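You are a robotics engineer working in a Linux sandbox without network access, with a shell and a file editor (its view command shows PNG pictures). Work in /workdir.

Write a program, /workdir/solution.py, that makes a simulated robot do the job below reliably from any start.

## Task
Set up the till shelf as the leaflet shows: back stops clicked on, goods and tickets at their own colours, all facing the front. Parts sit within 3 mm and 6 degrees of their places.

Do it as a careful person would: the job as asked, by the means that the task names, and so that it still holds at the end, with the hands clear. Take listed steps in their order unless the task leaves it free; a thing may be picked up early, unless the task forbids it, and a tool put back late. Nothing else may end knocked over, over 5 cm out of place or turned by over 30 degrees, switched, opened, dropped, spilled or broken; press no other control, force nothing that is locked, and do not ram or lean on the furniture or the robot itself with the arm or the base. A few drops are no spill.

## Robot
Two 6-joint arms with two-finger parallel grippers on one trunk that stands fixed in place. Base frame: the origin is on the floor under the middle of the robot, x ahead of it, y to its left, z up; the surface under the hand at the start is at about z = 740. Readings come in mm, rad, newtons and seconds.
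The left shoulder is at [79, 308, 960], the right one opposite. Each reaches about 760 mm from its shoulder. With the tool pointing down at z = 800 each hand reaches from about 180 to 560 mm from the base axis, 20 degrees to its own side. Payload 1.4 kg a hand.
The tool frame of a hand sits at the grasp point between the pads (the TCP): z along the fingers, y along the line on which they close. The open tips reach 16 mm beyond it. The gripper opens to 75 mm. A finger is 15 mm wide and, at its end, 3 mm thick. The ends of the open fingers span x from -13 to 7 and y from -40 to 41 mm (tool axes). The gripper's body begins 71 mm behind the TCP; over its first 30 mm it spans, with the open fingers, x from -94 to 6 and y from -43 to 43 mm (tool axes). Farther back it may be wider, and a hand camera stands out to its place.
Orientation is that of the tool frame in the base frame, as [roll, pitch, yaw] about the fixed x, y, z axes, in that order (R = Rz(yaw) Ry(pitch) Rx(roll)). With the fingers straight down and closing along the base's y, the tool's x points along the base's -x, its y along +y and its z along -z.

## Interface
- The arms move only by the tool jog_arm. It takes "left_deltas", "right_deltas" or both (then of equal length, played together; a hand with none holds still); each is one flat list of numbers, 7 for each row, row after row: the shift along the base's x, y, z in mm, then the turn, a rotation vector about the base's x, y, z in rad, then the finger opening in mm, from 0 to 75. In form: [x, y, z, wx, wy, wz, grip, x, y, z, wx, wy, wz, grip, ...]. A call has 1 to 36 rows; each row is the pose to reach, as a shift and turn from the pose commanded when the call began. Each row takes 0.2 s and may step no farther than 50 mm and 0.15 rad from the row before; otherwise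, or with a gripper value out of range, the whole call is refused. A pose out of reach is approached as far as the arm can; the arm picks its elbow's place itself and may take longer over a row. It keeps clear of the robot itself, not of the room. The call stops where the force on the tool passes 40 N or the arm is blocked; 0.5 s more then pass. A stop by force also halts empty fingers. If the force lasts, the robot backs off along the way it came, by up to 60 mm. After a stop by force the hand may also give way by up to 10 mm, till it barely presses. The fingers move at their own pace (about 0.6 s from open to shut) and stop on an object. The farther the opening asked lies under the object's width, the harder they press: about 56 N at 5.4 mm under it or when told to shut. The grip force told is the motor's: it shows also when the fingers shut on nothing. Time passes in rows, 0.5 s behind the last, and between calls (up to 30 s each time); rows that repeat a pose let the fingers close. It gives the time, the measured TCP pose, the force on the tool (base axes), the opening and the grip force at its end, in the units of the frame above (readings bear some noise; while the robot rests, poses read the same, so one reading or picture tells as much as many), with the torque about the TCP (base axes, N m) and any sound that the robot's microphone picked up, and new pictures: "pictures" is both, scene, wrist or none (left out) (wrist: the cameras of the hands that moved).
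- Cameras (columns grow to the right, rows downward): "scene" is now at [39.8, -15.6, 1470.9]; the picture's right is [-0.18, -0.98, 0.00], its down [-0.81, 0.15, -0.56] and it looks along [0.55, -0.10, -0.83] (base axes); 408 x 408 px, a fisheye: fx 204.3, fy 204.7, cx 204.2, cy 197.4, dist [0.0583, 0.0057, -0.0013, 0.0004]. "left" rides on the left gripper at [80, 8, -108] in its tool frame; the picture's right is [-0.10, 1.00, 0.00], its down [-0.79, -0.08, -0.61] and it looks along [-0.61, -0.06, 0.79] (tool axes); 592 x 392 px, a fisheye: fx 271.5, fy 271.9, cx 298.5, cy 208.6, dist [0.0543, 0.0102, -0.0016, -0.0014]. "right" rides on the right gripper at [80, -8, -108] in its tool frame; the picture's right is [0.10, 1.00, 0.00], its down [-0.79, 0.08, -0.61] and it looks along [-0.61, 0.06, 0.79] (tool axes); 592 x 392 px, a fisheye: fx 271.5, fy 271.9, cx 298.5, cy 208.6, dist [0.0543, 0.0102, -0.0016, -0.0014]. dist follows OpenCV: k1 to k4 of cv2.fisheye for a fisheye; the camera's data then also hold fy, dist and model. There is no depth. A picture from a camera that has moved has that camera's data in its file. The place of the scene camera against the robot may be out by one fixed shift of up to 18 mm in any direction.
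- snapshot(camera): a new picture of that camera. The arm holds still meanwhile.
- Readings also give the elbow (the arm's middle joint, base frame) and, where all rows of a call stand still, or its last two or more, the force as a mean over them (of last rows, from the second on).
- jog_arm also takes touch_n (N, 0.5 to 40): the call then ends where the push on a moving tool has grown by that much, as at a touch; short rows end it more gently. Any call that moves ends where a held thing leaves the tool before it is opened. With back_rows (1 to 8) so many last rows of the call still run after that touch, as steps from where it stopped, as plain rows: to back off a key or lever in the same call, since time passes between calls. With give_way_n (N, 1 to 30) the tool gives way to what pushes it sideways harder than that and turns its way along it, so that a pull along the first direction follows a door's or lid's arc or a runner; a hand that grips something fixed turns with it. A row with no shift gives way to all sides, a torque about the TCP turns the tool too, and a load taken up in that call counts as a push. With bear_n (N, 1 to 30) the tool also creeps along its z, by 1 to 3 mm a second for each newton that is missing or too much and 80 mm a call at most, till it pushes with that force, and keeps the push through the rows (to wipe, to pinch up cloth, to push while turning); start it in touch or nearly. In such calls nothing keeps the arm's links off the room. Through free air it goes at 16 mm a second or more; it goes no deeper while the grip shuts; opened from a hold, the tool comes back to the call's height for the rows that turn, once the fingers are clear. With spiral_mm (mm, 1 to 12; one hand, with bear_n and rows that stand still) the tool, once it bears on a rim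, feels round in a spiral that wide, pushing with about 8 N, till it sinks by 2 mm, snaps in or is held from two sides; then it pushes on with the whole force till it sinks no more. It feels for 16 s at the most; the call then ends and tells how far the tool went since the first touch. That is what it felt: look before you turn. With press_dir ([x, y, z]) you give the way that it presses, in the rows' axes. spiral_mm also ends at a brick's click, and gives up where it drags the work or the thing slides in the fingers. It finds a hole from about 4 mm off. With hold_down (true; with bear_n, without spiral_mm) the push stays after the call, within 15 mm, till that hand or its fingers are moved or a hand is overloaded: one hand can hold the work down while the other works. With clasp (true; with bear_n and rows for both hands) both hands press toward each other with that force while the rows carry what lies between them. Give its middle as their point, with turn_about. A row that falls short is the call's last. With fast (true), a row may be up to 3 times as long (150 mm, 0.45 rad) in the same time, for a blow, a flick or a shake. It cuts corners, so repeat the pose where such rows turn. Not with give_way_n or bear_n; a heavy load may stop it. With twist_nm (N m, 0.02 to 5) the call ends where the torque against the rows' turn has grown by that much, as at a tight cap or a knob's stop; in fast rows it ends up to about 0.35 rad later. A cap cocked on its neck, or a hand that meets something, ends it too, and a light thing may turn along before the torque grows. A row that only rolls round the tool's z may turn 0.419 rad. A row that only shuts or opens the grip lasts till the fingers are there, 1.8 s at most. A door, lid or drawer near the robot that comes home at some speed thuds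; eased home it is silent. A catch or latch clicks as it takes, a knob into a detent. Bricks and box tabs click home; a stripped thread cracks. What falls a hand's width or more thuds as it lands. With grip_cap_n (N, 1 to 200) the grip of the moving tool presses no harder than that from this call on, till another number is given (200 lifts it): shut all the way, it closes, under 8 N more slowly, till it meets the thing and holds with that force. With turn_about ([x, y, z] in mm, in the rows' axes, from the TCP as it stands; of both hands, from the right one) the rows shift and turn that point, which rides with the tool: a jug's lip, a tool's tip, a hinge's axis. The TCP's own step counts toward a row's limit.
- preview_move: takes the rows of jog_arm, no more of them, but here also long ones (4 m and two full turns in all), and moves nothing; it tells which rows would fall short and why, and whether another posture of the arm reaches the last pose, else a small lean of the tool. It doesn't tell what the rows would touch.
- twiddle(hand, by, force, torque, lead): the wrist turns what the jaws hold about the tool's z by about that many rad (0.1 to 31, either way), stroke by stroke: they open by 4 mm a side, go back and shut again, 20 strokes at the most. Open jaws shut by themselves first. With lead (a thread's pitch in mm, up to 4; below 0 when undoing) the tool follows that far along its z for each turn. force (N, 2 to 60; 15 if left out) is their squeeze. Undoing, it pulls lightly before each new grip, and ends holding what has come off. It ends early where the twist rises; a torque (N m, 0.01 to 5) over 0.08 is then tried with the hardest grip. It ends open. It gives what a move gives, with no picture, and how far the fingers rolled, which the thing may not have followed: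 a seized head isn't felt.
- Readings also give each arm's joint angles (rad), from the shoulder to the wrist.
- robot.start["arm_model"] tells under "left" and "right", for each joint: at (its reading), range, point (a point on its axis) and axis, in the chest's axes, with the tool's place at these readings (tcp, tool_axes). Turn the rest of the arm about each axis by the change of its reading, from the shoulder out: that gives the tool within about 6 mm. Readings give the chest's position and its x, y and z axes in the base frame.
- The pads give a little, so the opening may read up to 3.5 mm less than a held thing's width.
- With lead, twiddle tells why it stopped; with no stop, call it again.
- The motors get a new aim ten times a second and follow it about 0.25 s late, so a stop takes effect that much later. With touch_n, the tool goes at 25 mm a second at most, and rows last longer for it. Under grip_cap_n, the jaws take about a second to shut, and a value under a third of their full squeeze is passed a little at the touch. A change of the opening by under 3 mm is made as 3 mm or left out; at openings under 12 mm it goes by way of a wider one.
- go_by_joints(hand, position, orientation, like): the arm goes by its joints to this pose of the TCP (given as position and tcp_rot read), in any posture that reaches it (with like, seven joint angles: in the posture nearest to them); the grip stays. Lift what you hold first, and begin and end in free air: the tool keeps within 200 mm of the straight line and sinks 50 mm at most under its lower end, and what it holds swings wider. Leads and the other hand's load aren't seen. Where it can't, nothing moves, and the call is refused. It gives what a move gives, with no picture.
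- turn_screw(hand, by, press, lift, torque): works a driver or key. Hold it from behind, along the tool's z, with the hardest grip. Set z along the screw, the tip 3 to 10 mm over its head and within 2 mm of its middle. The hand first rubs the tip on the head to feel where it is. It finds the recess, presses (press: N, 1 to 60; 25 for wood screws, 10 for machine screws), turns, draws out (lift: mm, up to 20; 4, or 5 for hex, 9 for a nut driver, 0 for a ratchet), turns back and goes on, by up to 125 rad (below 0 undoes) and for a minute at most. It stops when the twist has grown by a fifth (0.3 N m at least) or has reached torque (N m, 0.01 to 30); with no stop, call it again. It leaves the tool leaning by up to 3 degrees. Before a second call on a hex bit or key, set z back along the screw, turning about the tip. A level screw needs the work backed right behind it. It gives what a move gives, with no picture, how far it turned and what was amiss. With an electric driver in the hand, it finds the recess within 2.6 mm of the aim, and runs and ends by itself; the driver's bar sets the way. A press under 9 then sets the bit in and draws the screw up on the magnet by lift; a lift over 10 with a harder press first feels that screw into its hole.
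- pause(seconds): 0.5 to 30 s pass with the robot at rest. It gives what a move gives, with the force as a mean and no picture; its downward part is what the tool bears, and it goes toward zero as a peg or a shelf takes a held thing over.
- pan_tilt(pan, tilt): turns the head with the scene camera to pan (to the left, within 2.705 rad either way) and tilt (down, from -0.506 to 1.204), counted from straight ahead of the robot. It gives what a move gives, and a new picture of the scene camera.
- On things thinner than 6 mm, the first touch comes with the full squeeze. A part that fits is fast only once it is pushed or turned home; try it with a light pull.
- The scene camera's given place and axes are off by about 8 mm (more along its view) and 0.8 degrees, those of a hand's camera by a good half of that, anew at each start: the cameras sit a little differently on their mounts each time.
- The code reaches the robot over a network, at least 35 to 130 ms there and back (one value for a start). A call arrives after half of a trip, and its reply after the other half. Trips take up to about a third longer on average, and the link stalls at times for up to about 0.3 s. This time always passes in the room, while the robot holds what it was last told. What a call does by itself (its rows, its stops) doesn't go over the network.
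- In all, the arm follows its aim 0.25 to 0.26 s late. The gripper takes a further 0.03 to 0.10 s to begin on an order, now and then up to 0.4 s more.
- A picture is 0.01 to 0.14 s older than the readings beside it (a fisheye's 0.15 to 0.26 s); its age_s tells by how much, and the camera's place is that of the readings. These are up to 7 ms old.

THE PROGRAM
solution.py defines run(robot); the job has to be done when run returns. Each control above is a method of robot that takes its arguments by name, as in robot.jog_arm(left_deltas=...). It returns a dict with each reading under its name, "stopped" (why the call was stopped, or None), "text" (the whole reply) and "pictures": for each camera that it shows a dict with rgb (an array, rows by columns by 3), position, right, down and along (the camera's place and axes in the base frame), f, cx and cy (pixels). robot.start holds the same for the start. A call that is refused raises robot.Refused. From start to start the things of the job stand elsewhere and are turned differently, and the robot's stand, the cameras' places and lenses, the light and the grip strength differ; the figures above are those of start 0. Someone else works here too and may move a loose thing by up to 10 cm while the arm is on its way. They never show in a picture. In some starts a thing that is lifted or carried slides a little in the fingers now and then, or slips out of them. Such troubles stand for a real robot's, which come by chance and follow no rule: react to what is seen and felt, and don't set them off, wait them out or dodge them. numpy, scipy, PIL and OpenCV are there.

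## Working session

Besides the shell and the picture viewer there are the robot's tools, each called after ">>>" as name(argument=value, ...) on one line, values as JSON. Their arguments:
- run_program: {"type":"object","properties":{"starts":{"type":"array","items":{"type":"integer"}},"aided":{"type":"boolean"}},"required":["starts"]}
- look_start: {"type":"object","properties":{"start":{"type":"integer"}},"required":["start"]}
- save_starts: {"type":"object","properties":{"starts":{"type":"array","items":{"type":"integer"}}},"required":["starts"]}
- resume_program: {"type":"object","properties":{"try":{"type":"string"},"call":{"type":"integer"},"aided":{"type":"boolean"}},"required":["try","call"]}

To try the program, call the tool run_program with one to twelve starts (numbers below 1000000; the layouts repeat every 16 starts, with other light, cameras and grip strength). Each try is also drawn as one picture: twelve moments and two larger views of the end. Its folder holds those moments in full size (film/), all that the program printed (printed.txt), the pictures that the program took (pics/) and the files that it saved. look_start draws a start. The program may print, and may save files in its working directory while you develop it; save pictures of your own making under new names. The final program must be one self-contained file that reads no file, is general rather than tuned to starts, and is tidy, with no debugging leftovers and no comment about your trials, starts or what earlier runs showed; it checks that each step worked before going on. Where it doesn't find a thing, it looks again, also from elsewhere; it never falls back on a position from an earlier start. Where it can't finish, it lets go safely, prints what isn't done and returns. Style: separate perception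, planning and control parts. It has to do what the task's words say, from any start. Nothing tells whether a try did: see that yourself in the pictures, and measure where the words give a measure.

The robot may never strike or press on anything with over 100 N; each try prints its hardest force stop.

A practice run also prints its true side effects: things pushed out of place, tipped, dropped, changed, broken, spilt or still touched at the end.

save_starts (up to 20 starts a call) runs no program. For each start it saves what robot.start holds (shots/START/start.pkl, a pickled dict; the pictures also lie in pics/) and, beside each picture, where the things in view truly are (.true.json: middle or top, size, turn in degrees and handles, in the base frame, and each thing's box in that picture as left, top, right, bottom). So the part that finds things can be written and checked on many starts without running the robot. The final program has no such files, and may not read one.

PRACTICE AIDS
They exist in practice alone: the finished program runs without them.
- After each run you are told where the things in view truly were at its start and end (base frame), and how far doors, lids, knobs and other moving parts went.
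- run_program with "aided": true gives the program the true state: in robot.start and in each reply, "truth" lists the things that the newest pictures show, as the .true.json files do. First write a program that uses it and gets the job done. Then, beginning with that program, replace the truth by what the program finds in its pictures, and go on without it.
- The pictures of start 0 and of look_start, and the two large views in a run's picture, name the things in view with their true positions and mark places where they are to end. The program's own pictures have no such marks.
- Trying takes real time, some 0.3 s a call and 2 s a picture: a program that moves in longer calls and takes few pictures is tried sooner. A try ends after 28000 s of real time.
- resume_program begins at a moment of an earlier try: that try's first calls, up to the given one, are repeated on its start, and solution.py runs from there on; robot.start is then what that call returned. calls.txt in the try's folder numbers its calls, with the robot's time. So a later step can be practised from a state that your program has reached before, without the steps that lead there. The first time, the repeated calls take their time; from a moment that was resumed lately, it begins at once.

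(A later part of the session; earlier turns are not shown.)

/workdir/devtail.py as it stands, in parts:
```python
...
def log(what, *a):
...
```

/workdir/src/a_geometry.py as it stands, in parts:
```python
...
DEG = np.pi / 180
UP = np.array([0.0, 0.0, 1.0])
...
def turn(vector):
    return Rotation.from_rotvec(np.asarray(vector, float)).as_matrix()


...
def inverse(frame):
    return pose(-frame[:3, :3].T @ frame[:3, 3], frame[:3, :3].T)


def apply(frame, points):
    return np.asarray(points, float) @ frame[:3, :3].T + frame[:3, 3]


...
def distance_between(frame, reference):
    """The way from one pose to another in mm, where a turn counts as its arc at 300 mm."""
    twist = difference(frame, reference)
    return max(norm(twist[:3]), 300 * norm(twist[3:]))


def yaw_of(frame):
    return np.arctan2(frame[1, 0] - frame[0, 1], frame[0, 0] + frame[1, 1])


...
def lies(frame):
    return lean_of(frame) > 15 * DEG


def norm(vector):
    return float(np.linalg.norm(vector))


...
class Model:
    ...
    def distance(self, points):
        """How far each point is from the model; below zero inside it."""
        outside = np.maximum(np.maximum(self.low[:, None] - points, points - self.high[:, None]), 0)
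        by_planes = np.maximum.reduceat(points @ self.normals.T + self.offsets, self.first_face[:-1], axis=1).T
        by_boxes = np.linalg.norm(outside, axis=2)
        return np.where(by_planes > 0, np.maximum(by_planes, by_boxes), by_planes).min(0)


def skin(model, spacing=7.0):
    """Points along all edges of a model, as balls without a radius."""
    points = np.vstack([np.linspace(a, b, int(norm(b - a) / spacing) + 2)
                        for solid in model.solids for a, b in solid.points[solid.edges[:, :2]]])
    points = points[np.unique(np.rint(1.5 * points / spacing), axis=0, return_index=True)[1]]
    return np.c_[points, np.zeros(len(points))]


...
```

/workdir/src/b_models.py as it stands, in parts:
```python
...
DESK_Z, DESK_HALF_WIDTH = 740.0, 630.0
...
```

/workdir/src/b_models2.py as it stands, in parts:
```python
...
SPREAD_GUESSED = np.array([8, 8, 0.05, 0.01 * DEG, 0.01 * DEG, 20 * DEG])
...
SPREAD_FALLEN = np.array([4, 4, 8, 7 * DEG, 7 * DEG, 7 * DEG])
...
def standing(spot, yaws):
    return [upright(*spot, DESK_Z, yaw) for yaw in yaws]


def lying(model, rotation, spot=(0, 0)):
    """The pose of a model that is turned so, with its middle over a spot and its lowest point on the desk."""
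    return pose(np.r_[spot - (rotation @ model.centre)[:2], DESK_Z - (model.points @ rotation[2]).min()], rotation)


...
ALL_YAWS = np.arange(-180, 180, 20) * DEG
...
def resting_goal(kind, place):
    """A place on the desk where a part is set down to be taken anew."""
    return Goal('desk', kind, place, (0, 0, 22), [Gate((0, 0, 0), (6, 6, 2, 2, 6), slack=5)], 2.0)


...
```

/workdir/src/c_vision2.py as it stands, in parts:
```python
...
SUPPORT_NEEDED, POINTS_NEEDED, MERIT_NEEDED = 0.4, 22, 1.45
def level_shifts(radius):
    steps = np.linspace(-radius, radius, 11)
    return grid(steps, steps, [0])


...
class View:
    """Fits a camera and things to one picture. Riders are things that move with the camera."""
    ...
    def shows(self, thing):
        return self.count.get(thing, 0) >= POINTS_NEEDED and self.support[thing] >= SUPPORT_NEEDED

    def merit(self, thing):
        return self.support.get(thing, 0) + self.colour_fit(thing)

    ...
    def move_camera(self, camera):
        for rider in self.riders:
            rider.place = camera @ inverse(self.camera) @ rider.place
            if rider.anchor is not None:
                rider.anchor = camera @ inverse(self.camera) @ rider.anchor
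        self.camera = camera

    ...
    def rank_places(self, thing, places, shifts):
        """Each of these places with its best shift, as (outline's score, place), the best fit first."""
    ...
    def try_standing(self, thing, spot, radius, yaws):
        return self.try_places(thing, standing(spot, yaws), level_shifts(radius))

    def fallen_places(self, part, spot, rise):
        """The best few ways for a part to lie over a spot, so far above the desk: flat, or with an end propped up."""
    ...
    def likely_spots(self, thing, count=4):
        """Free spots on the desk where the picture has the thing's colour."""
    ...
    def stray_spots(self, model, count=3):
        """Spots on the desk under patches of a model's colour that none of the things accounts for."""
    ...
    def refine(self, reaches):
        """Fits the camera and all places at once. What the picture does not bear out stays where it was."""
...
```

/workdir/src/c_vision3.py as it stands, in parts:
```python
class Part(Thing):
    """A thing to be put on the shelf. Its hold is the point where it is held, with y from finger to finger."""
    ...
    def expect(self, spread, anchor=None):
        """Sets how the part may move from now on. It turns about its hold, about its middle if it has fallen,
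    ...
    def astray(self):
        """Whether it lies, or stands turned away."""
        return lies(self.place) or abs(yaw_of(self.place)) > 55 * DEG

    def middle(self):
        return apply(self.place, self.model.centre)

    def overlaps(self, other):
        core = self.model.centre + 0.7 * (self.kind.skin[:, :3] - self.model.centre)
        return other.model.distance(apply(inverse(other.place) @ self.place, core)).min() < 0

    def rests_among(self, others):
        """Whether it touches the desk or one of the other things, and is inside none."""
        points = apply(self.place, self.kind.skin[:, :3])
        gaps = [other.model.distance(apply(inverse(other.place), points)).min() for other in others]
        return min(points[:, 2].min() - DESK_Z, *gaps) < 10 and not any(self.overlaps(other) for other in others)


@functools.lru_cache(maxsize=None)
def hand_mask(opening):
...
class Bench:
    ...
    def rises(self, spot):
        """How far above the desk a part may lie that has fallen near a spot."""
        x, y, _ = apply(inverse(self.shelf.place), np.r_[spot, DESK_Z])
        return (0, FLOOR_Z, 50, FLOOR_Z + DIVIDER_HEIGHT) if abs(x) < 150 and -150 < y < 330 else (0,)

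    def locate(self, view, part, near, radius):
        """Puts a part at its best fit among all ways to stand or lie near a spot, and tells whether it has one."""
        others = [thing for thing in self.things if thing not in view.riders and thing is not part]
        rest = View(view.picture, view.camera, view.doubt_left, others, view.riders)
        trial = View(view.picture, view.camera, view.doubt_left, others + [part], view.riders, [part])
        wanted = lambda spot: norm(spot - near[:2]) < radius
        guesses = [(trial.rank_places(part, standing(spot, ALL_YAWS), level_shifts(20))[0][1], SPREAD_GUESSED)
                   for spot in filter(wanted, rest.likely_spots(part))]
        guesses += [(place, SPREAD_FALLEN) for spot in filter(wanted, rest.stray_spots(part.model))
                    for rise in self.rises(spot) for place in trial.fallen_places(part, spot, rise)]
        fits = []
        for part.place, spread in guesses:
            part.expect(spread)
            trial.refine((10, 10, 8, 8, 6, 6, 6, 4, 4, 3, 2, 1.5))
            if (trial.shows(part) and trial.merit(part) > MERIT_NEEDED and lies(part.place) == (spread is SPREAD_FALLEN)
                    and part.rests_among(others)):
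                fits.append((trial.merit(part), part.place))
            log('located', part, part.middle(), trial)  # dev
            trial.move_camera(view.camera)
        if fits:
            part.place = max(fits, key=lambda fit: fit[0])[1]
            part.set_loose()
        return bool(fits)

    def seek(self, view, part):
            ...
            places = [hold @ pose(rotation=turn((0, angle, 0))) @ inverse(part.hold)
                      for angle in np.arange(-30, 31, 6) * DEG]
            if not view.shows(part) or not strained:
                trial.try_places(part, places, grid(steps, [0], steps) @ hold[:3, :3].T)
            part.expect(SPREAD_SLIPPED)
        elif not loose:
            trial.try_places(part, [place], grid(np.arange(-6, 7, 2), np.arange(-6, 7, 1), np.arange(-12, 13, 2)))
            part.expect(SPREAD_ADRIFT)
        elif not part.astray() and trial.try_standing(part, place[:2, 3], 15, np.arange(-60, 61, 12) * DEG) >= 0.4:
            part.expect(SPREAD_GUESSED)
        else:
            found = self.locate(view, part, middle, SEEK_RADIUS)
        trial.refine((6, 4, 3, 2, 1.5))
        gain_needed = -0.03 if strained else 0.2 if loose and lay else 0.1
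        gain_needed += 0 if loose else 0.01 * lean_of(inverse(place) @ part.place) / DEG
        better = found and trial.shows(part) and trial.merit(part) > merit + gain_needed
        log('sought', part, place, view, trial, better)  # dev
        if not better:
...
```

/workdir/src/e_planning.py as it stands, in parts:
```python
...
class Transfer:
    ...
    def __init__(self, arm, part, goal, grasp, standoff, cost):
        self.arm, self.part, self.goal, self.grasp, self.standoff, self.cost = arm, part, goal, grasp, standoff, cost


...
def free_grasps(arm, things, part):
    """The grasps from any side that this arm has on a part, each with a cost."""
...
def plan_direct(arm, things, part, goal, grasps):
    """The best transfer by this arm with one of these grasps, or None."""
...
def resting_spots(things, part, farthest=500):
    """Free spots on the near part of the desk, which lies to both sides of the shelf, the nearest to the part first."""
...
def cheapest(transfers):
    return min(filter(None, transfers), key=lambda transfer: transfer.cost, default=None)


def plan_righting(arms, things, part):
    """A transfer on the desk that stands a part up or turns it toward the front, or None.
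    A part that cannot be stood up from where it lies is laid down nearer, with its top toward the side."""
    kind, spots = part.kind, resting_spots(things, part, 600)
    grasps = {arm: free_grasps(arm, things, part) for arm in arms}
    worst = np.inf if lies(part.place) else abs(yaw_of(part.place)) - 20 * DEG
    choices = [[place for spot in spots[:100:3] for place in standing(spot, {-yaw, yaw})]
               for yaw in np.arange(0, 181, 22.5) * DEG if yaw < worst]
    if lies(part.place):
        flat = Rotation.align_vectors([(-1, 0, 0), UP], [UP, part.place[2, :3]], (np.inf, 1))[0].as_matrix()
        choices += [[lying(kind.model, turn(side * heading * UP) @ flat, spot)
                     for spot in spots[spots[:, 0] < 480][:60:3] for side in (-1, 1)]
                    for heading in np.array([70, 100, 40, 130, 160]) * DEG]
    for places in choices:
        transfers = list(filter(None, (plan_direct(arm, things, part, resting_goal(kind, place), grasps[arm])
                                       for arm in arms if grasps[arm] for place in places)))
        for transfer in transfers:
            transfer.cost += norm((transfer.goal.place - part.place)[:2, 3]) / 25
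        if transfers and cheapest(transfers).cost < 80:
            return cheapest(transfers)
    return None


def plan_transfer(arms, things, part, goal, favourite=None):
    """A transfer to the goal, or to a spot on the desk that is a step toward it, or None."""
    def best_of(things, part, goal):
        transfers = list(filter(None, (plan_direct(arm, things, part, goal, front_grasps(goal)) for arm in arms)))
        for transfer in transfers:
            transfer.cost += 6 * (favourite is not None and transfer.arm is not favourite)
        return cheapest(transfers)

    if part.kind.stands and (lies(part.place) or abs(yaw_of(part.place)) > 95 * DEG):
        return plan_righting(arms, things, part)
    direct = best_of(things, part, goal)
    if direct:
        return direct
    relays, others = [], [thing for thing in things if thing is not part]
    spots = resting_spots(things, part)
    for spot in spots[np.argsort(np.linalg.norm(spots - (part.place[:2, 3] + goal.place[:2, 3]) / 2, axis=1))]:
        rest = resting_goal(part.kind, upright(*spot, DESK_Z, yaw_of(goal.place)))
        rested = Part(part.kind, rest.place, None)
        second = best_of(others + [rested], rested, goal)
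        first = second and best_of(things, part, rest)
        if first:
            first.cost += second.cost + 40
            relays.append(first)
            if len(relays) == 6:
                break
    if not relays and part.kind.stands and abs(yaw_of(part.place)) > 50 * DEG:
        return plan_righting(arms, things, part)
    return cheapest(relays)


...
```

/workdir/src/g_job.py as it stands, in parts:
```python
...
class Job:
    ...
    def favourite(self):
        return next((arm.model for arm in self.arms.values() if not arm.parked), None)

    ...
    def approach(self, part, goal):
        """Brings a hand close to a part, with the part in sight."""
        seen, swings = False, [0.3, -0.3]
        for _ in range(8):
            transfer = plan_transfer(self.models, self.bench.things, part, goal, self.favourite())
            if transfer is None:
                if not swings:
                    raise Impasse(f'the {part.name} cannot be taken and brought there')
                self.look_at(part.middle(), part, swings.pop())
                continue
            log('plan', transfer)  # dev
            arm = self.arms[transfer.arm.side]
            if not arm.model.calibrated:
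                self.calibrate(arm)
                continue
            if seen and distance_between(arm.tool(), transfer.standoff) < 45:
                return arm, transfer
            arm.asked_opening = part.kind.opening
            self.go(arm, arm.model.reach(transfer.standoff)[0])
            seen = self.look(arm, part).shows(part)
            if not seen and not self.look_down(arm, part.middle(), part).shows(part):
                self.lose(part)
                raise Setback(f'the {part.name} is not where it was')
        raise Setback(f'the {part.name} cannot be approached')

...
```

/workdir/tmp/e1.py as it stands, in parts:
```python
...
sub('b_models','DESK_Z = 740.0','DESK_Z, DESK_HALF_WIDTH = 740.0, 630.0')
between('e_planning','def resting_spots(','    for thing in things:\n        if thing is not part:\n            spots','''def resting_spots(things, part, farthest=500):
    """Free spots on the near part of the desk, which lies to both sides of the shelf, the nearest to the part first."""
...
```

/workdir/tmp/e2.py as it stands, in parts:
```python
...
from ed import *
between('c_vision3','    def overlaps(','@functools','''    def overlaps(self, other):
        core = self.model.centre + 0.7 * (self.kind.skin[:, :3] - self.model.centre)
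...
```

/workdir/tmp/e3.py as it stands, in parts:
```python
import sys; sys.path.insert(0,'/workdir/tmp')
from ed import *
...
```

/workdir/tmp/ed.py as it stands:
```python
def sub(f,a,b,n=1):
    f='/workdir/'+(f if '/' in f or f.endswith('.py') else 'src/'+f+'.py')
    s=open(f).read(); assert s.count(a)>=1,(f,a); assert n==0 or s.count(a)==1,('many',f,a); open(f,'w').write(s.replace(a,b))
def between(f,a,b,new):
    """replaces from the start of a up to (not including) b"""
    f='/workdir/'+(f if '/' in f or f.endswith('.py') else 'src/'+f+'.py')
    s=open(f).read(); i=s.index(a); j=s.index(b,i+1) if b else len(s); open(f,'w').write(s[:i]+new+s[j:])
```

```bash
cd /workdir; cat > tmp/e4.py <<'E'
import sys; sys.path.insert(0,'/workdir/tmp')
from ed import *
between('c_vision3','    def rests_among(','@functools','''    def steady_among(self, others):
        """Whether its middle lies over the points where it touches the desk or the other things."""
        points = apply(self.place, self.kind.skin[:, :3])
        gaps = [other.model.distance(apply(inverse(other.place), points)) for other in others]
        touching = points[np.min([points[:, 2] - DESK_Z, *gaps], 0) < 8]
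        spans = (touching - self.middle())[:, :2] @ [np.cos(ALL_YAWS), np.sin(ALL_YAWS)]
        return spans.max(0, initial=-np.inf).min() > -8


''')
between('c_vision3','    def locate(','        if fits:','''    def locate(self, view, part, near, radius):
        """Puts a part at its best fit among all ways to stand or lie near a spot, and tells whether it has one.
        It is more likely to stand, and less likely to lean on something unknown."""
        others = [thing for thing in self.things if thing not in view.riders and thing is not part]
        rest = View(view.picture, view.camera, view.doubt_left, others, view.riders)
        trial = View(view.picture, view.camera, view.doubt_left, others + [part], view.riders, [part])
        wanted = lambda spot: norm(spot - near[:2]) < radius
        guesses = [(place, SPREAD_GUESSED) for spot in filter(wanted, rest.likely_spots(part))
                   for _, place in trial.rank_places(part, standing(spot, ALL_YAWS), level_shifts(20))[:3]]
        guesses += [(place, SPREAD_FALLEN) for spot in filter(wanted, rest.stray_spots(part.model))
                    for rise in self.rises(spot) for place in trial.fallen_places(part, spot, rise)]
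        fits = []
        for part.place, spread in guesses:
            part.expect(spread)
            trial.refine((10, 10, 8, 8, 6, 6, 6, 4, 4, 3, 2, 1.5))
            if (trial.shows(part) and lies(part.place) == (spread is SPREAD_FALLEN)
                    and not any(part.overlaps(thing) for thing in others)):
                odds = 0.3 if spread is SPREAD_GUESSED else 0 if part.steady_among(others) else -0.25
                fits.append((trial.merit(part) + odds, part.place))
            log('located', part, part.middle(), trial)  # dev
            trial.move_camera(view.camera)
        fits = [fit for fit in fits if fit[0] > MERIT_NEEDED]
''')
sub('c_vision3',"""        elif not part.astray() and trial.try_standing(part, place[:2, 3], 15, np.arange(-60, 61, 12) * DEG) >= 0.4:
""","""        elif not part.astray() and (trial.try_standing(part, place[:2, 3], 15, np.arange(-60, 61, 12) * DEG) >= 0.4
                                    or view.shows(part)):
""")
between('e_planning','def plan_righting(','def plan_transfer','''def free_transfers(arms, things, part, choices):
    """Transfers with any grasp to places on the desk: for each choice of places in turn, the best three."""
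    grasps = {arm: free_grasps(arm, things, part) for arm in arms}
    for places in choices:
        transfers = list(filter(None, (plan_direct(arm, things, part, resting_goal(part.kind, place), grasps[arm])
                                       for arm in arms if grasps[arm] for place in places)))
        for transfer in transfers:
            transfer.cost += norm((transfer.goal.place - part.place)[:2, 3]) / 25
        yield from sorted((transfer for transfer in transfers if transfer.cost < 80), key=lambda one: one.cost)[:3]


def plan_standing(arms, things, part):
    """A transfer on the desk that stands a part up or turns it toward the front, or None."""
    spots = resting_spots(things, part, 600)[:100:3]
    worst = np.inf if lies(part.place) else abs(yaw_of(part.place)) - 20 * DEG
    choices = [[place for spot in spots for place in standing(spot, {-yaw, yaw})]
               for yaw in np.arange(0, 181, 22.5) * DEG if yaw < worst]
    return next(free_transfers(arms, things, part, choices), None)


def plan_laying(arms, things, part):
    """A transfer that lays a fallen part down where it can be stood up, or None."""
    spots, others = resting_spots(things, part, 480)[:60:3], [thing for thing in things if thing is not part]
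    flat = Rotation.align_vectors([(-1, 0, 0), UP], [UP, part.place[2, :3]], (np.inf, 1))[0].as_matrix()
    choices = [[lying(part.model, turn(side * heading * UP) @ flat, spot) for spot in spots for side in (-1, 1)]
               for heading in np.array([70, 100, 40, 130, 160]) * DEG]
    for transfer in free_transfers(arms, things, part, choices):
        laid = Part(part.kind, transfer.goal.place, None)
        if plan_standing(arms, others + [laid], laid):
            return transfer
    return None


''')
sub('e_planning',"""    if part.kind.stands and (lies(part.place) or abs(yaw_of(part.place)) > 95 * DEG):
        return plan_righting(arms, things, part)
""","""    if part.kind.stands and lies(part.place):
        return plan_standing(arms, things, part) or plan_laying(arms, things, part)
    if part.kind.stands and abs(yaw_of(part.place)) > 95 * DEG:
        return plan_standing(arms, things, part)
""")
sub('e_planning',"        return plan_righting(arms, things, part)\n    return cheapest(relays)","        return plan_standing(arms, things, part)\n    return cheapest(relays)")
between('g_job','        seen, swings = False, [0.3, -0.3]','            if transfer is None:','''        seen, swings, transfer = False, [0.3, -0.3], None
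        for _ in range(8):
            still_fits = seen and transfer and distance_between(part.place, transfer.origin) < 20
            transfer = (plan_transfer(self.models, self.bench.things, part, goal, self.favourite())
                        or (transfer if still_fits else None))
''')
sub('e_planning',"""        self.arm, self.part, self.goal, self.grasp, self.standoff, self.cost = arm, part, goal, grasp, standoff, cost
""","""        self.arm, self.part, self.origin, self.goal = arm, part, part.place, goal
        self.grasp, self.standoff, self.cost = grasp, standoff, cost
""")
E
python tmp/e4.py; cat tmp/t20.py | head -30; python tmp/t21.py runs/031_start6 "blue box" 164 166 172 490; python tmp/t21.py runs/031_start10 "blue box" 315 317;  python tmp/t21.py runs/030_start0 "blue box" 24 30 38;  python tmp/t21.py runs/030_start5 "blue box" 31 33
```

```text
"""offline: random fallen poses -> chain of transfers"""
import sys; sys.path.insert(0,'/workdir')
from dev import *
LAY=pickle.load(open('tmp/layouts.pkl','rb'))
SH={s:(534,-50) for s in range(16)}; SH.update({s:(534,-100) for s in (1,4,14)}); SH.update({s:(484,300) for s in (5,6,10,15)})
KN={'hand gel bottle':GOODS_KINDS[GREEN],'bubble mix bottle':GOODS_KINDS[PINK],'cotton bud box':GOODS_KINDS[BLUE],**{COLOUR_NAMES[c]+' price ticket':k for c,k in TICKET_KINDS.items()}}
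for seed in range(int(sys.argv[1]),int(sys.argv[2])):
    rng=np.random.default_rng(seed); s=int(rng.integers(16)); col=(BLUE,GREEN,PINK)[seed%3]; kind=GOODS_KINDS[col]
    t0=time.time(); sh=upright(SH[s][0]+6,SH[s][1],740); steps=leaflet(sh); goals=sum(steps,[])
    parts=[Part(KN[t['name']],upright(*t['centre'][:2],t['foot_top_z'][0],(t['yaw']+90)*DEG),None) for t in LAY[s] if t['name'] in KN]
    mine=[p for p in parts if p.kind is kind][rng.integers(2)]; parts.remove(mine)
    things=[Thing('shelf',SHELF,sh),Thing('racks',RACKS,sh)]+parts+[Thing(g.name,g.kind.model,g.place) for g in steps[0]+steps[1]]
    g=[g for g in steps[2] if g.kind is kind][0]
    while True:
        h=rng.uniform(-180,180); side={BLUE:0,GREEN:180*rng.integers(2),PINK:rng.uniform(0,360)}[col]
        xy=mine.home[:2,3]+rng.uniform(0,.6)*(np.array([430,SH[s][1]])-mine.home[:2,3])+rng.normal(0,50,2)
        mine.place=lying(kind.model,turn(h*DEG*UP)@turn((0,-np.pi/2,0))@turn(side*DEG*UP),xy)
        if all(t.model.distance(apply(inverse(t.place)@mine.place,kind.skin[:,:3])).min()>2 for t in things): break
    things=[t for t in things if t not in parts or not t.kind.stands or len(sys.argv)<4]
    things.append(mine); arms=[ArmModel(x,nominal_mount(x)[0]) for x in SIGN]; out=[]; ok=False
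    for k in range(6):
        tr=plan_transfer(arms,things,mine,g)
        if tr is None: out.append('NONE %s'%[(len(free_grasps(a,things,mine)),len(free_grasps(a,[mine],mine))) for a in arms]); break
        a=tr.arm; t1=mine.place@tr.grasp; t2=tr.goal.place@tr.grasp
        txt='[%s t%.0f>%.0f c%.0f %s %s'%(a.side[0].upper(),np.arccos(-t1[2,2])/DEG,np.arccos(-t2[2,2])/DEG,tr.cost,np.rint(tr.goal.place[:2,3]).astype(int),'lie' if lies(tr.goal.place) else 'y%.0f'%(yaw_of(tr.goal.place)/DEG))
        if plan_route(a,Room(things,a),PARKED[a.side],a.reach(tr.standoff)[0],hand_balls(kind.opening)) is None: txt+=' !go'
        rest=[t for t in things if t is not mine]
        if plan_route(a,Room(rest,a),a.reach(shifted(t1,LIFT*UP))[0],a.reach(tr.goal.at(tr.goal.hover)@tr.grasp)[0],loaded_balls(kind,inverse(tr.grasp))) is None: txt+=' !carry'
        mine.place=tr.goal.place; out.append(txt+']')
        if tr.goal is g: ok=True; out[-1]='OK'; break
call 164
False 1.9s [327.0 100.8 781.8] tilt 64 []
call 166
True 2.0s [285.5 123.1 798.8] tilt 0 []
call 172
False 0.4s [636.0 108.0 798.8] tilt 0 []
call 490
False 2.4s [330.9  92.5 777.0] tilt 61 [([548.0, 82.0, 765.0], 90)]
call 315
True 3.8s [650.1 168.8 794.5] tilt 41 [([573.0, 53.0, 765.0], 90), ([645.0, 148.0, 796.0], 42)]
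call 317
True 3.7s [649.8 169.1 795.1] tilt 42 [([573.0, 53.0, 765.0], 90), ([645.0, 148.0, 796.0], 42)]
call 24
True 19.5s [491.7 -60.6 811.3] tilt 80 [([502.0, -66.0, 802.0], 90)]
call 30
True 20.4s [494.7 -58.9 803.4] tilt 90 [([502.0, -66.0, 802.0], 90)]
call 38
True 9.4s [506.1 -29.2 801.0] tilt 94 [([502.0, -66.0, 802.0], 90)]
call 31
True 1.8s [484.2 -84.9 761.3] tilt 89 [([489.0, -109.0, 758.0], 90)]
call 33
True 4.0s [507.4 -74.8 754.2] tilt 95 [([489.0, -109.0, 758.0], 90)]
```

```bash
cd /workdir && ls && wc -l src/*.py && cat build.py && cat tmp/t20.py | head -80
```

```text
build.py
bundle.py
dev.py
devtail.py
exp1.py
exp10.py
exp11.py
exp12.py
exp13.py
exp14.py
exp15.py
exp16.py
exp2.py
exp3.py
exp4.py
exp5.py
exp6.py
exp7.py
exp8.py
exp9.py
explore_head.py
kin.py
kin0.py
lg.py
models0.py
mont.py
ov.py
parts0.py
pics
runs
shots
show_truth.py
solution.py
src
start0
tmp
util.py
   178 src/a_geometry.py
    95 src/b_models.py
   150 src/b_models2.py
   173 src/c_vision.py
   261 src/c_vision2.py
   228 src/c_vision3.py
   104 src/d_kinematics.py
   299 src/e_planning.py
   266 src/f_control.py
   437 src/g_job.py
  2191 total
"""build.py [final] [NAME=value ...]: writes solution.py (dev build unless 'final')."""
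import glob,sys,re
def source(final=False,settings=()):
    s='\n\n\n'.join(open(f).read().strip('\n') for f in sorted(glob.glob('/workdir/src/*.py')))+'\n'
    if final: return ''.join(l for l in s.splitlines(True) if not l.rstrip().endswith('# dev'))
    return s+'\n\n'+open('/workdir/devtail.py').read()+''.join(x+'\n' for x in settings)
if __name__=='__main__':
    a=sys.argv[1:]
    open('/workdir/solution.py','w').write(source('final' in a,[x for x in a if x!='final']))
"""offline: random fallen poses -> chain of transfers"""
import sys; sys.path.insert(0,'/workdir')
from dev import *
LAY=pickle.load(open('tmp/layouts.pkl','rb'))
SH={s:(534,-50) for s in range(16)}; SH.update({s:(534,-100) for s in (1,4,14)}); SH.update({s:(484,300) for s in (5,6,10,15)})
KN={'hand gel bottle':GOODS_KINDS[GREEN],'bubble mix bottle':GOODS_KINDS[PINK],'cotton bud box':GOODS_KINDS[BLUE],**{COLOUR_NAMES[c]+' price ticket':k for c,k in TICKET_KINDS.items()}}
for seed in range(int(sys.argv[1]),int(sys.argv[2])):
    rng=np.random.default_rng(seed); s=int(rng.integers(16)); col=(BLUE,GREEN,PINK)[seed%3]; kind=GOODS_KINDS[col]
    t0=time.time(); sh=upright(SH[s][0]+6,SH[s][1],740); steps=leaflet(sh); goals=sum(steps,[])
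    parts=[Part(KN[t['name']],upright(*t['centre'][:2],t['foot_top_z'][0],(t['yaw']+90)*DEG),None) for t in LAY[s] if t['name'] in KN]
    mine=[p for p in parts if p.kind is kind][rng.integers(2)]; parts.remove(mine)
    things=[Thing('shelf',SHELF,sh),Thing('racks',RACKS,sh)]+parts+[Thing(g.name,g.kind.model,g.place) for g in steps[0]+steps[1]]
    g=[g for g in steps[2] if g.kind is kind][0]
    while True:
        h=rng.uniform(-180,180); side={BLUE:0,GREEN:180*rng.integers(2),PINK:rng.uniform(0,360)}[col]
        xy=mine.home[:2,3]+rng.uniform(0,.6)*(np.array([430,SH[s][1]])-mine.home[:2,3])+rng.normal(0,50,2)
        mine.place=lying(kind.model,turn(h*DEG*UP)@turn((0,-np.pi/2,0))@turn(side*DEG*UP),xy)
        if all(t.model.distance(apply(inverse(t.place)@mine.place,kind.skin[:,:3])).min()>2 for t in things): break
    things=[t for t in things if t not in parts or not t.kind.stands or len(sys.argv)<4]
    things.append(mine); arms=[ArmModel(x,nominal_mount(x)[0]) for x in SIGN]; out=[]; ok=False
    for k in range(6):
        tr=plan_transfer(arms,things,mine,g)
        if tr is None: out.append('NONE %s'%[(len(free_grasps(a,things,mine)),len(free_grasps(a,[mine],mine))) for a in arms]); break
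        a=tr.arm; t1=mine.place@tr.grasp; t2=tr.goal.place@tr.grasp
        txt='[%s t%.0f>%.0f c%.0f %s %s'%(a.side[0].upper(),np.arccos(-t1[2,2])/DEG,np.arccos(-t2[2,2])/DEG,tr.cost,np.rint(tr.goal.place[:2,3]).astype(int),'lie' if lies(tr.goal.place) else 'y%.0f'%(yaw_of(tr.goal.place)/DEG))
        if plan_route(a,Room(things,a),PARKED[a.side],a.reach(tr.standoff)[0],hand_balls(kind.opening)) is None: txt+=' !go'
        rest=[t for t in things if t is not mine]
        if plan_route(a,Room(rest,a),a.reach(shifted(t1,LIFT*UP))[0],a.reach(tr.goal.at(tr.goal.hover)@tr.grasp)[0],loaded_balls(kind,inverse(tr.grasp))) is None: txt+=' !carry'
        mine.place=tr.goal.place; out.append(txt+']')
        if tr.goal is g: ok=True; out[-1]='OK'; break
    print(seed,kind.name[:5],np.rint(xy).astype(int),'h%.0f'%h,' '.join(out),'%.0fs'%(time.time()-t0),flush=True)
```

```bash
cd /workdir && python build.py && (timeout 500 python tmp/t20.py 0 5 > tmp/o1.txt 2>&1 &) ; cd /workdir && timeout 500 python tmp/t20.py 5 10 > tmp/o2.txt 2>&1; sleep 20; cat tmp/o1.txt tmp/o2.txt
```

```text
0 blue  [ 414 -342] h129 [R t15>75 c23 [350   0] y-68] OK 1s
1 green [ 535 -331] h162 [R t35>35 c27 [ 371 -219] lie] [L t50>40 c18 [350 -40] y45] OK 7s
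2 pink  [ 554 -247] h172 [R t19>19 c32 [ 371 -297] lie] [R t45>45 c9 [ 350 -240] y0] OK 7s
3 blue  [ 739 -218] h71 NONE [(0, 0), (0, 0)] 0s
4 green [ 567 -364] h-69 [R t15>15 c50 [ 411 -421] lie] [R t21>75 c48 [350  40] y-45] OK 7s
5 pink  [619 -21] h111 NONE [(0, 0), (0, 0)] 0s
6 blue  [ 355 -347] h-1 [R t0>0 c30 [ 410 -385] lie] [R t45>45 c14 [ 390 -480] y68] OK 3s
7 green [448  28] h143 [R t18>80 c25 [430   0] y0] OK 3s
8 pink  [ 368 -233] h-145 [R t52>52 c80 [ 371 -383] lie] [R t47>45 c13 [ 350 -440] y0] OK 5s
9 blue  [331 199] h-77 [L t55>35 c22 [350 -40] y45] OK 2s
```

```bash
cd /workdir && cat src/g_job.py
```

```text
# ======================================================================================
# The job
# ======================================================================================

GATE_HOVER, GATE_EXCESS = 5.0, 4.0
PROBES = ((0, 0), (0, 0), (-1, 0), (1, 0), (0, 1), (0, -1))
CLICK_FORCES = (17, 21, 24, 27)
HEAD_POSES = ((0.2, 0.95), (0.55, 0.95), (-0.25, 0.95))
SWEEP_POINTS = ((560, -330), (560, -80), (560, 150), (560, 380), (500, 620))
TRIES_IN_ALL, TRIES_IN_A_ROW, TRIES_LOST_BY_IMPASSE = 80, 4, 8


def weighting(axes, leeway, way=None):
    """Weighs a twist by the leeway in a part's axes. With a way down, the miss counts where that way ends."""
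    weights = np.kron(np.eye(2), axes[:3, :3].T)
    if way is not None:
        weights[:2, 2] += weights[:2, :3] @ (way + UP)
    return weights / np.reshape(leeway, (6, 1))


class Job:
    def __init__(self, robot):
        self.robot = robot
        self.arms = {side: Arm(robot, side) for side in SIGN}
        self.models = [arm.model for arm in self.arms.values()]
        self.bench, self.steps, self.goals = None, [], []
        self.setback, self.lost, self.tries_left = None, [], TRIES_IN_ALL

    # ---- getting about

    def room(self, arm):
        return Room([thing for thing in self.bench.things if thing is not arm.load], arm.model)

    def go(self, arm, joints):
        for other in self.arms.values():
            if other is not arm:
                self.park(other)
        self.route(arm, joints)

    def route(self, arm, joints):
        vias = plan_route(arm.model, self.room(arm), arm.joints, joints, arm.balls())
        log('route', arm, vias)  # dev
        if vias is None:
            raise Setback('there is no clear route')
        arm.travel(vias)

    def park(self, arm):
        if not arm.parked:
            self.route(arm, PARKED[arm.side])
            arm.parked = True

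    def withdraw(self, arm):
        """Takes the open hand straight away from what is between its fingers."""
        _, away = way_out(arm.model, self.room(arm), arm.tool(), round(arm.asked_opening))
        arm.slide([shifted(arm.tool(), STANDOFF * unit(UP - arm.tool()[:3, 2])) if away is None else away])

    def favourite(self):
        return next((arm.model for arm in self.arms.values() if not arm.parked), None)

    # ---- looking

    def look(self, arm, focus=None):
        return self.bench.look(arm, arm.picture(), focus)

    def look_down(self, arm, point, focus=None, swing=0.0):
        self.go(arm, vantage(arm.model, point, swing=swing))
        return self.look(arm, focus)

    def scene_picture(self, pan, tilt):
        self.robot.pan_tilt(pan=pan, tilt=tilt)
        self.robot.pause(seconds=0.5)
        return Picture(self.robot.snapshot(camera='scene')['pictures']['scene'])

    def survey(self):
        """Looks over the desk with the scene camera till the shelf and all parts are found."""
        for head in HEAD_POSES:
            if self.bench and not self.bench.missing(self.goals):
                break
            picture = self.scene_picture(*head)
            if self.bench is None:
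                place, score = find_shelf(picture)
                if score < 0.45:
                    continue
                self.bench = Bench(picture, place)
                self.steps = leaflet(self.bench.shelf.place)
                self.goals = sum(self.steps, [])
            self.bench.search(self.bench.scene_view(picture), self.bench.missing(self.goals))
        log('survey', self)  # dev

    def calibrate(self, arm):
        for swing in (0.0, 0.2, -0.2):
            if not arm.model.calibrated:
                self.look_down(arm, self.bench.shelf.place[:3, 3], swing=swing)
        if not arm.model.calibrated:
            raise Setback(f'the {arm.side} camera does not find the shelf')

    def look_at(self, point, focus=None, swing=0.0):
        """Looks down on a point with the nearer hand."""
        arm = self.arms['left' if point[1] > 0 else 'right']
        self.calibrate(arm)
        return self.look_down(arm, point, focus, swing)

    def hunting_spots(self, kind):
        """Spots where the scene camera sees a part's colour astray, then spots all over the desk."""
        for head in HEAD_POSES:
            self.clear_hands()
            yield from self.bench.scene_view(self.scene_picture(*head)).stray_spots(kind.model)
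        yield from SWEEP_POINTS

    def hunt(self, kind):
        """Looks for a part that is not where it was, and may have fallen over."""
        for spot in self.hunting_spots(kind):
            log('hunt', kind.name, spot)  # dev
            if self.bench.discover(self.look_at(np.r_[spot, DESK_Z]), kind, spot):
                return
        raise Impasse(f'the {kind.name} is not to be found')

    def lose(self, part):
        self.bench.forget(part)
        self.lost += [part.kind] * part.kind.stands
        for goal in self.goals:
            if goal.part is part:
                goal.part = None

    # ---- taking a part

    def spare_parts(self, kinds):
        placed = [goal.part for goal in self.goals]
        return [part for part in self.bench.parts if part.kind in kinds and part not in placed]

    def choose(self, goal):
        """The part for a goal: one that is astray, or else with an eye on the goals that draw on the same parts."""
        if goal.part:
            return goal.part
        if not self.spare_parts([goal.kind]):
            self.hunt(goal.kind)
        parts = self.spare_parts([goal.kind])
        for part in parts:
            if len(parts) == 1 or part.astray() and plan_transfer(self.models, self.bench.things, part, goal):
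                return part
        kinds = [other.kind for step in self.steps if goal in step for other in step]
        pending = [other for other in self.goals if other.kind in kinds and not other.part and other is not goal]
        spare = [part for part in self.spare_parts(kinds) if not part.astray()]
        return choose_part(self.models, self.bench.things, spare, [goal] + pending)[1] or parts[0]

    def approach(self, part, goal):
        """Brings a hand close to a part, with the part in sight."""
        seen, swings, transfer = False, [0.3, -0.3], None
        for _ in range(8):
            still_fits = seen and transfer and distance_between(part.place, transfer.origin) < 20
            transfer = (plan_transfer(self.models, self.bench.things, part, goal, self.favourite())
                        or (transfer if still_fits else None))
            if transfer is None:
                if not swings:
                    raise Impasse(f'the {part.name} cannot be taken and brought there')
                self.look_at(part.middle(), part, swings.pop())
                continue
            log('plan', transfer)  # dev
            arm = self.arms[transfer.arm.side]
            if not arm.model.calibrated:
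                self.calibrate(arm)
                continue
            if seen and distance_between(arm.tool(), transfer.standoff) < 45:
                return arm, transfer
            arm.asked_opening = part.kind.opening
            self.go(arm, arm.model.reach(transfer.standoff)[0])
            seen = self.look(arm, part).shows(part)
            if not seen and not self.look_down(arm, part.middle(), part).shows(part):
                self.lose(part)
                raise Setback(f'the {part.name} is not where it was')
        raise Setback(f'the {part.name} cannot be approached')

    def pick(self, arm, transfer):
        part = transfer.part
        weights = weighting(part.place, (2 if part.kind.stands else 0.8, 2, 2, 2 * DEG, 5 * DEG, 2 * DEG))
        arm.slide([transfer.standoff] * (distance_between(arm.tool(), transfer.standoff) > 15)
                  + [part.place @ transfer.grasp])
        self.look(arm, part)
        if distance_between(arm.tool(), part.place @ transfer.grasp) > 35:
            raise Setback(f'the {part.name} has been moved')
        arm.settle(part.place @ transfer.grasp, (0, 0, 0), weights, 4)
        arm.take(part)
        for goal in self.goals:
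            if goal.part is part:
                goal.part = None
                return self.lift(arm, goal)
        arm.slide([shifted(arm.tool(), LIFT * UP)])

    # ---- setting a part down

    def lift(self, arm, goal):
        """Takes the held part straight up out of a goal."""
        arm.weight = arm.load.kind.weight
        rise = goal.hover[2] - goal.offset_of(arm.load)[2]
        if rise > 5:
            arm.slide([shifted(arm.tool(), rise * UP)])

    def watch(self, arm):
        """Looks at the held part, which turns in the fingers if it is pushed onto a rim."""
        grip = arm.grip
        self.look(arm)
        if norm(difference(arm.grip, grip)[3:]) > 4 * DEG:
            raise Setback(f'the {arm.load.name} has turned in the fingers')

    def line_up(self, arm, passage, leeway):
        """Brings the held part to where a plunge takes it through a passage."""
        way = arm.plunge_way(passage[:3, 3])
        weights = weighting(passage, np.insert(leeway, 2, 3.0), way)
        for attempt in range(4):
            tool = shifted(passage, -GATE_HOVER * way) @ inverse(arm.grip)
            if np.abs(arm.model.exactly(tool) - arm.joints).max() > 0.06:
                arm.slide([tool])
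            if not arm.settle(tool, arm.grip[:3, 3], weights) and attempt > 0:
                return
            self.watch(arm)

    def pass_gate(self, arm, goal, gate, scatter):
        """Takes the held part through a gate. If it sticks, tries again to the sides, as far out as the scatter."""
        part = arm.load
        for probe in scatter * np.array(PROBES):
            if not can_place(arm.model, self.room(arm), goal, arm.grip):
                raise Setback(f'the {part.name} has slid too far in the fingers')
            self.line_up(arm, goal.at(gate.offset + np.r_[gate.leeway[:2] * probe, 0]), gate.leeway)
            log('offset', 'lined', goal, part)  # dev
            for shake in (False, True, True):
                arm.plunge(part.place[:3, 3], gate.left(part.kind, goal.offset_of(part)) + GATE_EXCESS, shake)
                log('offset', 'plunged', goal, part)  # dev
                self.watch(arm)
                log('offset', 'seen', goal, part)  # dev
                offset = goal.offset_of(part)
                aside = (np.abs(offset[:2] - gate.offset[:2]) - gate.leeway[:2]).max()
                if gate.left(part.kind, offset) < gate.slack:
                    if gate is goal.gates[-1] and aside > 2:
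                        raise Setback(f'the {part.name} has gone down beside its place')
                    return
                if aside > 1.2:
                    break
        raise Setback(f'the {part.name} does not go in')

    def seat(self, arm, goal):
        """Brings a part that is through its gates to the bottom, and pushes it home."""
        part = arm.load
        if goal.offset_of(part)[2] > 2 or part.kind is DIVIDER_KIND:
            arm.slide([goal.seat @ inverse(arm.grip)], 6)
        if goal.clicks:
            for force in CLICK_FORCES:
                arm.press(force)
                if arm.heard_click:
                    return
            raise Setback(f'the {part.name} does not click on')
        if goal.push:
            arm.press(goal.push)
        self.look(arm)
        log('offset', 'seated', goal, part)  # dev
        offset = goal.offset_of(part)
        if goal in self.goals and (norm(offset[:2]) > 3 or offset[2] > 7):
            raise Setback(f'the {part.name} does not sit right')

    def hover(self, arm, goal):
        self.go(arm, arm.model.reach(goal.at(goal.hover) @ inverse(arm.grip))[0])
        self.look(arm)

    def lower(self, arm, goal):
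        """Takes the held part to a goal and down into it."""
        for scatter in (1, 2, 3):
            try:
                self.hover(arm, goal)
                if goal in self.goals and goal.kind is GOODS_KINDS[BLUE]:
                    goal.gates[0].offset[1] = mouth(goal, [other.part for other in self.steps[0]])
                    log('mouth', goal.gates[0].offset, [_truth(other.part) for other in self.steps[0]])  # dev
                for gate in goal.gates:
                    self.pass_gate(arm, goal, gate, scatter)
                return self.seat(arm, goal)
            except Setback as setback:
                log('RETRY', setback)  # dev
                if not arm.holds():
                    raise
                if goal.clicks and arm.heard_click:
                    return
                self.lift(arm, goal)
                if scatter == 3 or not can_place(arm.model, self.room(arm), goal, arm.grip):
                    raise setback

    def let_down(self, arm):
        """Lowers the held part onto whatever is under it, and lets it go."""
        part = arm.load
        tools = [shifted(arm.tool(), -drop * UP) for drop in range(0, 400, 2)]
        arm.slide([tools[np.argmax(self.room(arm).clearance(tools, arm.balls()) < 0.5)]])
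        arm.let_go(part.kind.release)
        part.set_loose()
        self.withdraw(arm)

    def put(self, arm, goal):
        """Sets the held part into a goal, lets it go, and checks that it stays there. A part that slips out right
        over its goal is looked for in it."""
        part = arm.load
        if lies(goal.place):
            self.hover(arm, goal)
            return self.let_down(arm)
        try:
            self.lower(arm, goal)
        except Setback as setback:
            if arm.holds() or goal not in self.goals or norm(goal.offset_of(part)[:2]) > 12:
                raise
            print(f'{goal.name}: {setback}')
        arm.let_go(part.kind.release)
        goal.part, goal.done = part, goal.clicks and arm.heard_click
        part.place = goal.settled(part)
        part.expect(part.kind.play, part.place)
        self.withdraw(arm)
        goal.viewpoint = arm, arm.joints
        if goal in self.goals:
            return self.check(goal)
        if part.kind.stands:
            part.set_loose()
        self.look(arm, part)
        if not part.kind.stands:
            part.expect(SPREAD_RACKED, part.place)

    def check(self, goal):
        """Looks at a part from where the hand left it, and in doubt from above."""
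        part, (arm, joints) = goal.part, goal.viewpoint
        if arm.joints is not joints:
            self.go(arm, joints)
        seen = self.look(arm, part).shows(part)
        log('offset', 'left', goal, part)  # dev
        if not goal.clicks and (not seen or part.kind.stands and not goal.met_by(part)):
            seen = self.look_down(arm, part.place[:3, 3], part).shows(part)
            log('offset', 'again', goal, part)  # dev
        if not goal.clicks:
            goal.done = seen and goal.met_by(part)
        if not goal.done:
            raise Setback(f'the {part.name} has not stayed in its place')
        part.expect(part.kind.play, goal.settled(part))

    def check_tickets(self, step):
        """A ticket that is let go a little off the upright sinks slowly to one side of its pocket."""
        tickets = [goal for goal in step if goal.kind in TICKET_KINDS.values()]
        if tickets:
            self.robot.pause(seconds=30)
        for goal in tickets[::-1]:
            self.check(goal)

    # ---- the whole

    def set_aside(self, arm):
        """Puts the held part back in its rack or on the desk. Failing that, lets it down where it is."""
        part = arm.load
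        for rest in itertools.islice(plan_rests(arm.model, self.bench.things, part, arm.grip), 2):
            try:
                return self.put(arm, rest)
            except Setback:
                if not arm.holds():
                    raise
        self.let_down(arm)
        self.lose(part)

    def recover(self):
        """Frees the hands, takes them out of the way, and looks for what has been lost."""
        for arm in self.arms.values():
            if arm.holds():
                self.set_aside(arm)
            elif arm.load:
                self.lose(arm.load)
                arm.let_go(arm.load.kind.opening)
                self.withdraw(arm)
            elif self.room(arm).clearance([arm.tool()], arm.balls())[0] < 20:
                self.withdraw(arm)
        while self.lost:
            self.hunt(self.lost.pop())

    def attempt(self, name, step, *arguments):
        """Does a step, after making good the last setback. Tells whether that went well."""
        try:
            if self.setback or self.lost:
                self.recover()
            self.setback = None
            step(*arguments)
        except (Setback, self.robot.Refused) as setback:
            log('SETBACK', setback)  # dev
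            print(f'{name}: {setback}')
            self.setback = setback
        return self.setback is None

    def carry(self, goal):
        part = self.choose(goal)
        if part.astray():
            self.look_at(part.middle(), part)
        arm, transfer = self.approach(part, goal)
        self.pick(arm, transfer)
        self.put(arm, transfer.goal)

    def clear_hands(self):
        for arm in self.arms.values():
            self.park(arm)

    def work_on(self, goal):
        for _ in range(TRIES_IN_A_ROW):
            if goal.done or self.tries_left <= 0:
                return
            self.tries_left -= 1
            self.attempt(goal.name, self.carry, goal)
            if isinstance(self.setback, (Impasse, self.robot.Refused)):
                self.tries_left -= TRIES_LOST_BY_IMPASSE
                return

    def work(self):
        """Works on the first step of the leaflet that is not done, till all are done or the tries are used up."""
        while self.tries_left > 0:
            step = next((step for step in self.steps if not all(goal.done for goal in step)), None)
            step = next(filter(lambda s: not all(g.done for g in s), ([g for g in s if not skipped(g)] for s in self.steps)), None)  # dev
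            if step is None:
                return
            for goal in step:
                self.work_on(goal)
            if all(goal.done for goal in step):
                self.attempt('second look', self.check_tickets, step)

    def do(self):
        for arm in self.arms.values():
            arm.jump(PARKED[arm.side])
            arm.parked = True
        self.survey()
        if self.bench is None:
            return print('Nothing is done: the shelf was not found.')
        self.lost = self.bench.missing(self.goals)
        self.work()
        for _ in range(3):
            if self.attempt('clearing the hands', self.clear_hands):
                break
        undone = [goal.name for goal in self.goals if not goal.done]
        undone = [goal.name for goal in self.goals if not goal.done and not skipped(goal)]  # dev
        print('Not done: ' + ', '.join(undone) if undone else 'The shelf is set up.')


def run(robot):
    Job(robot).do()
```

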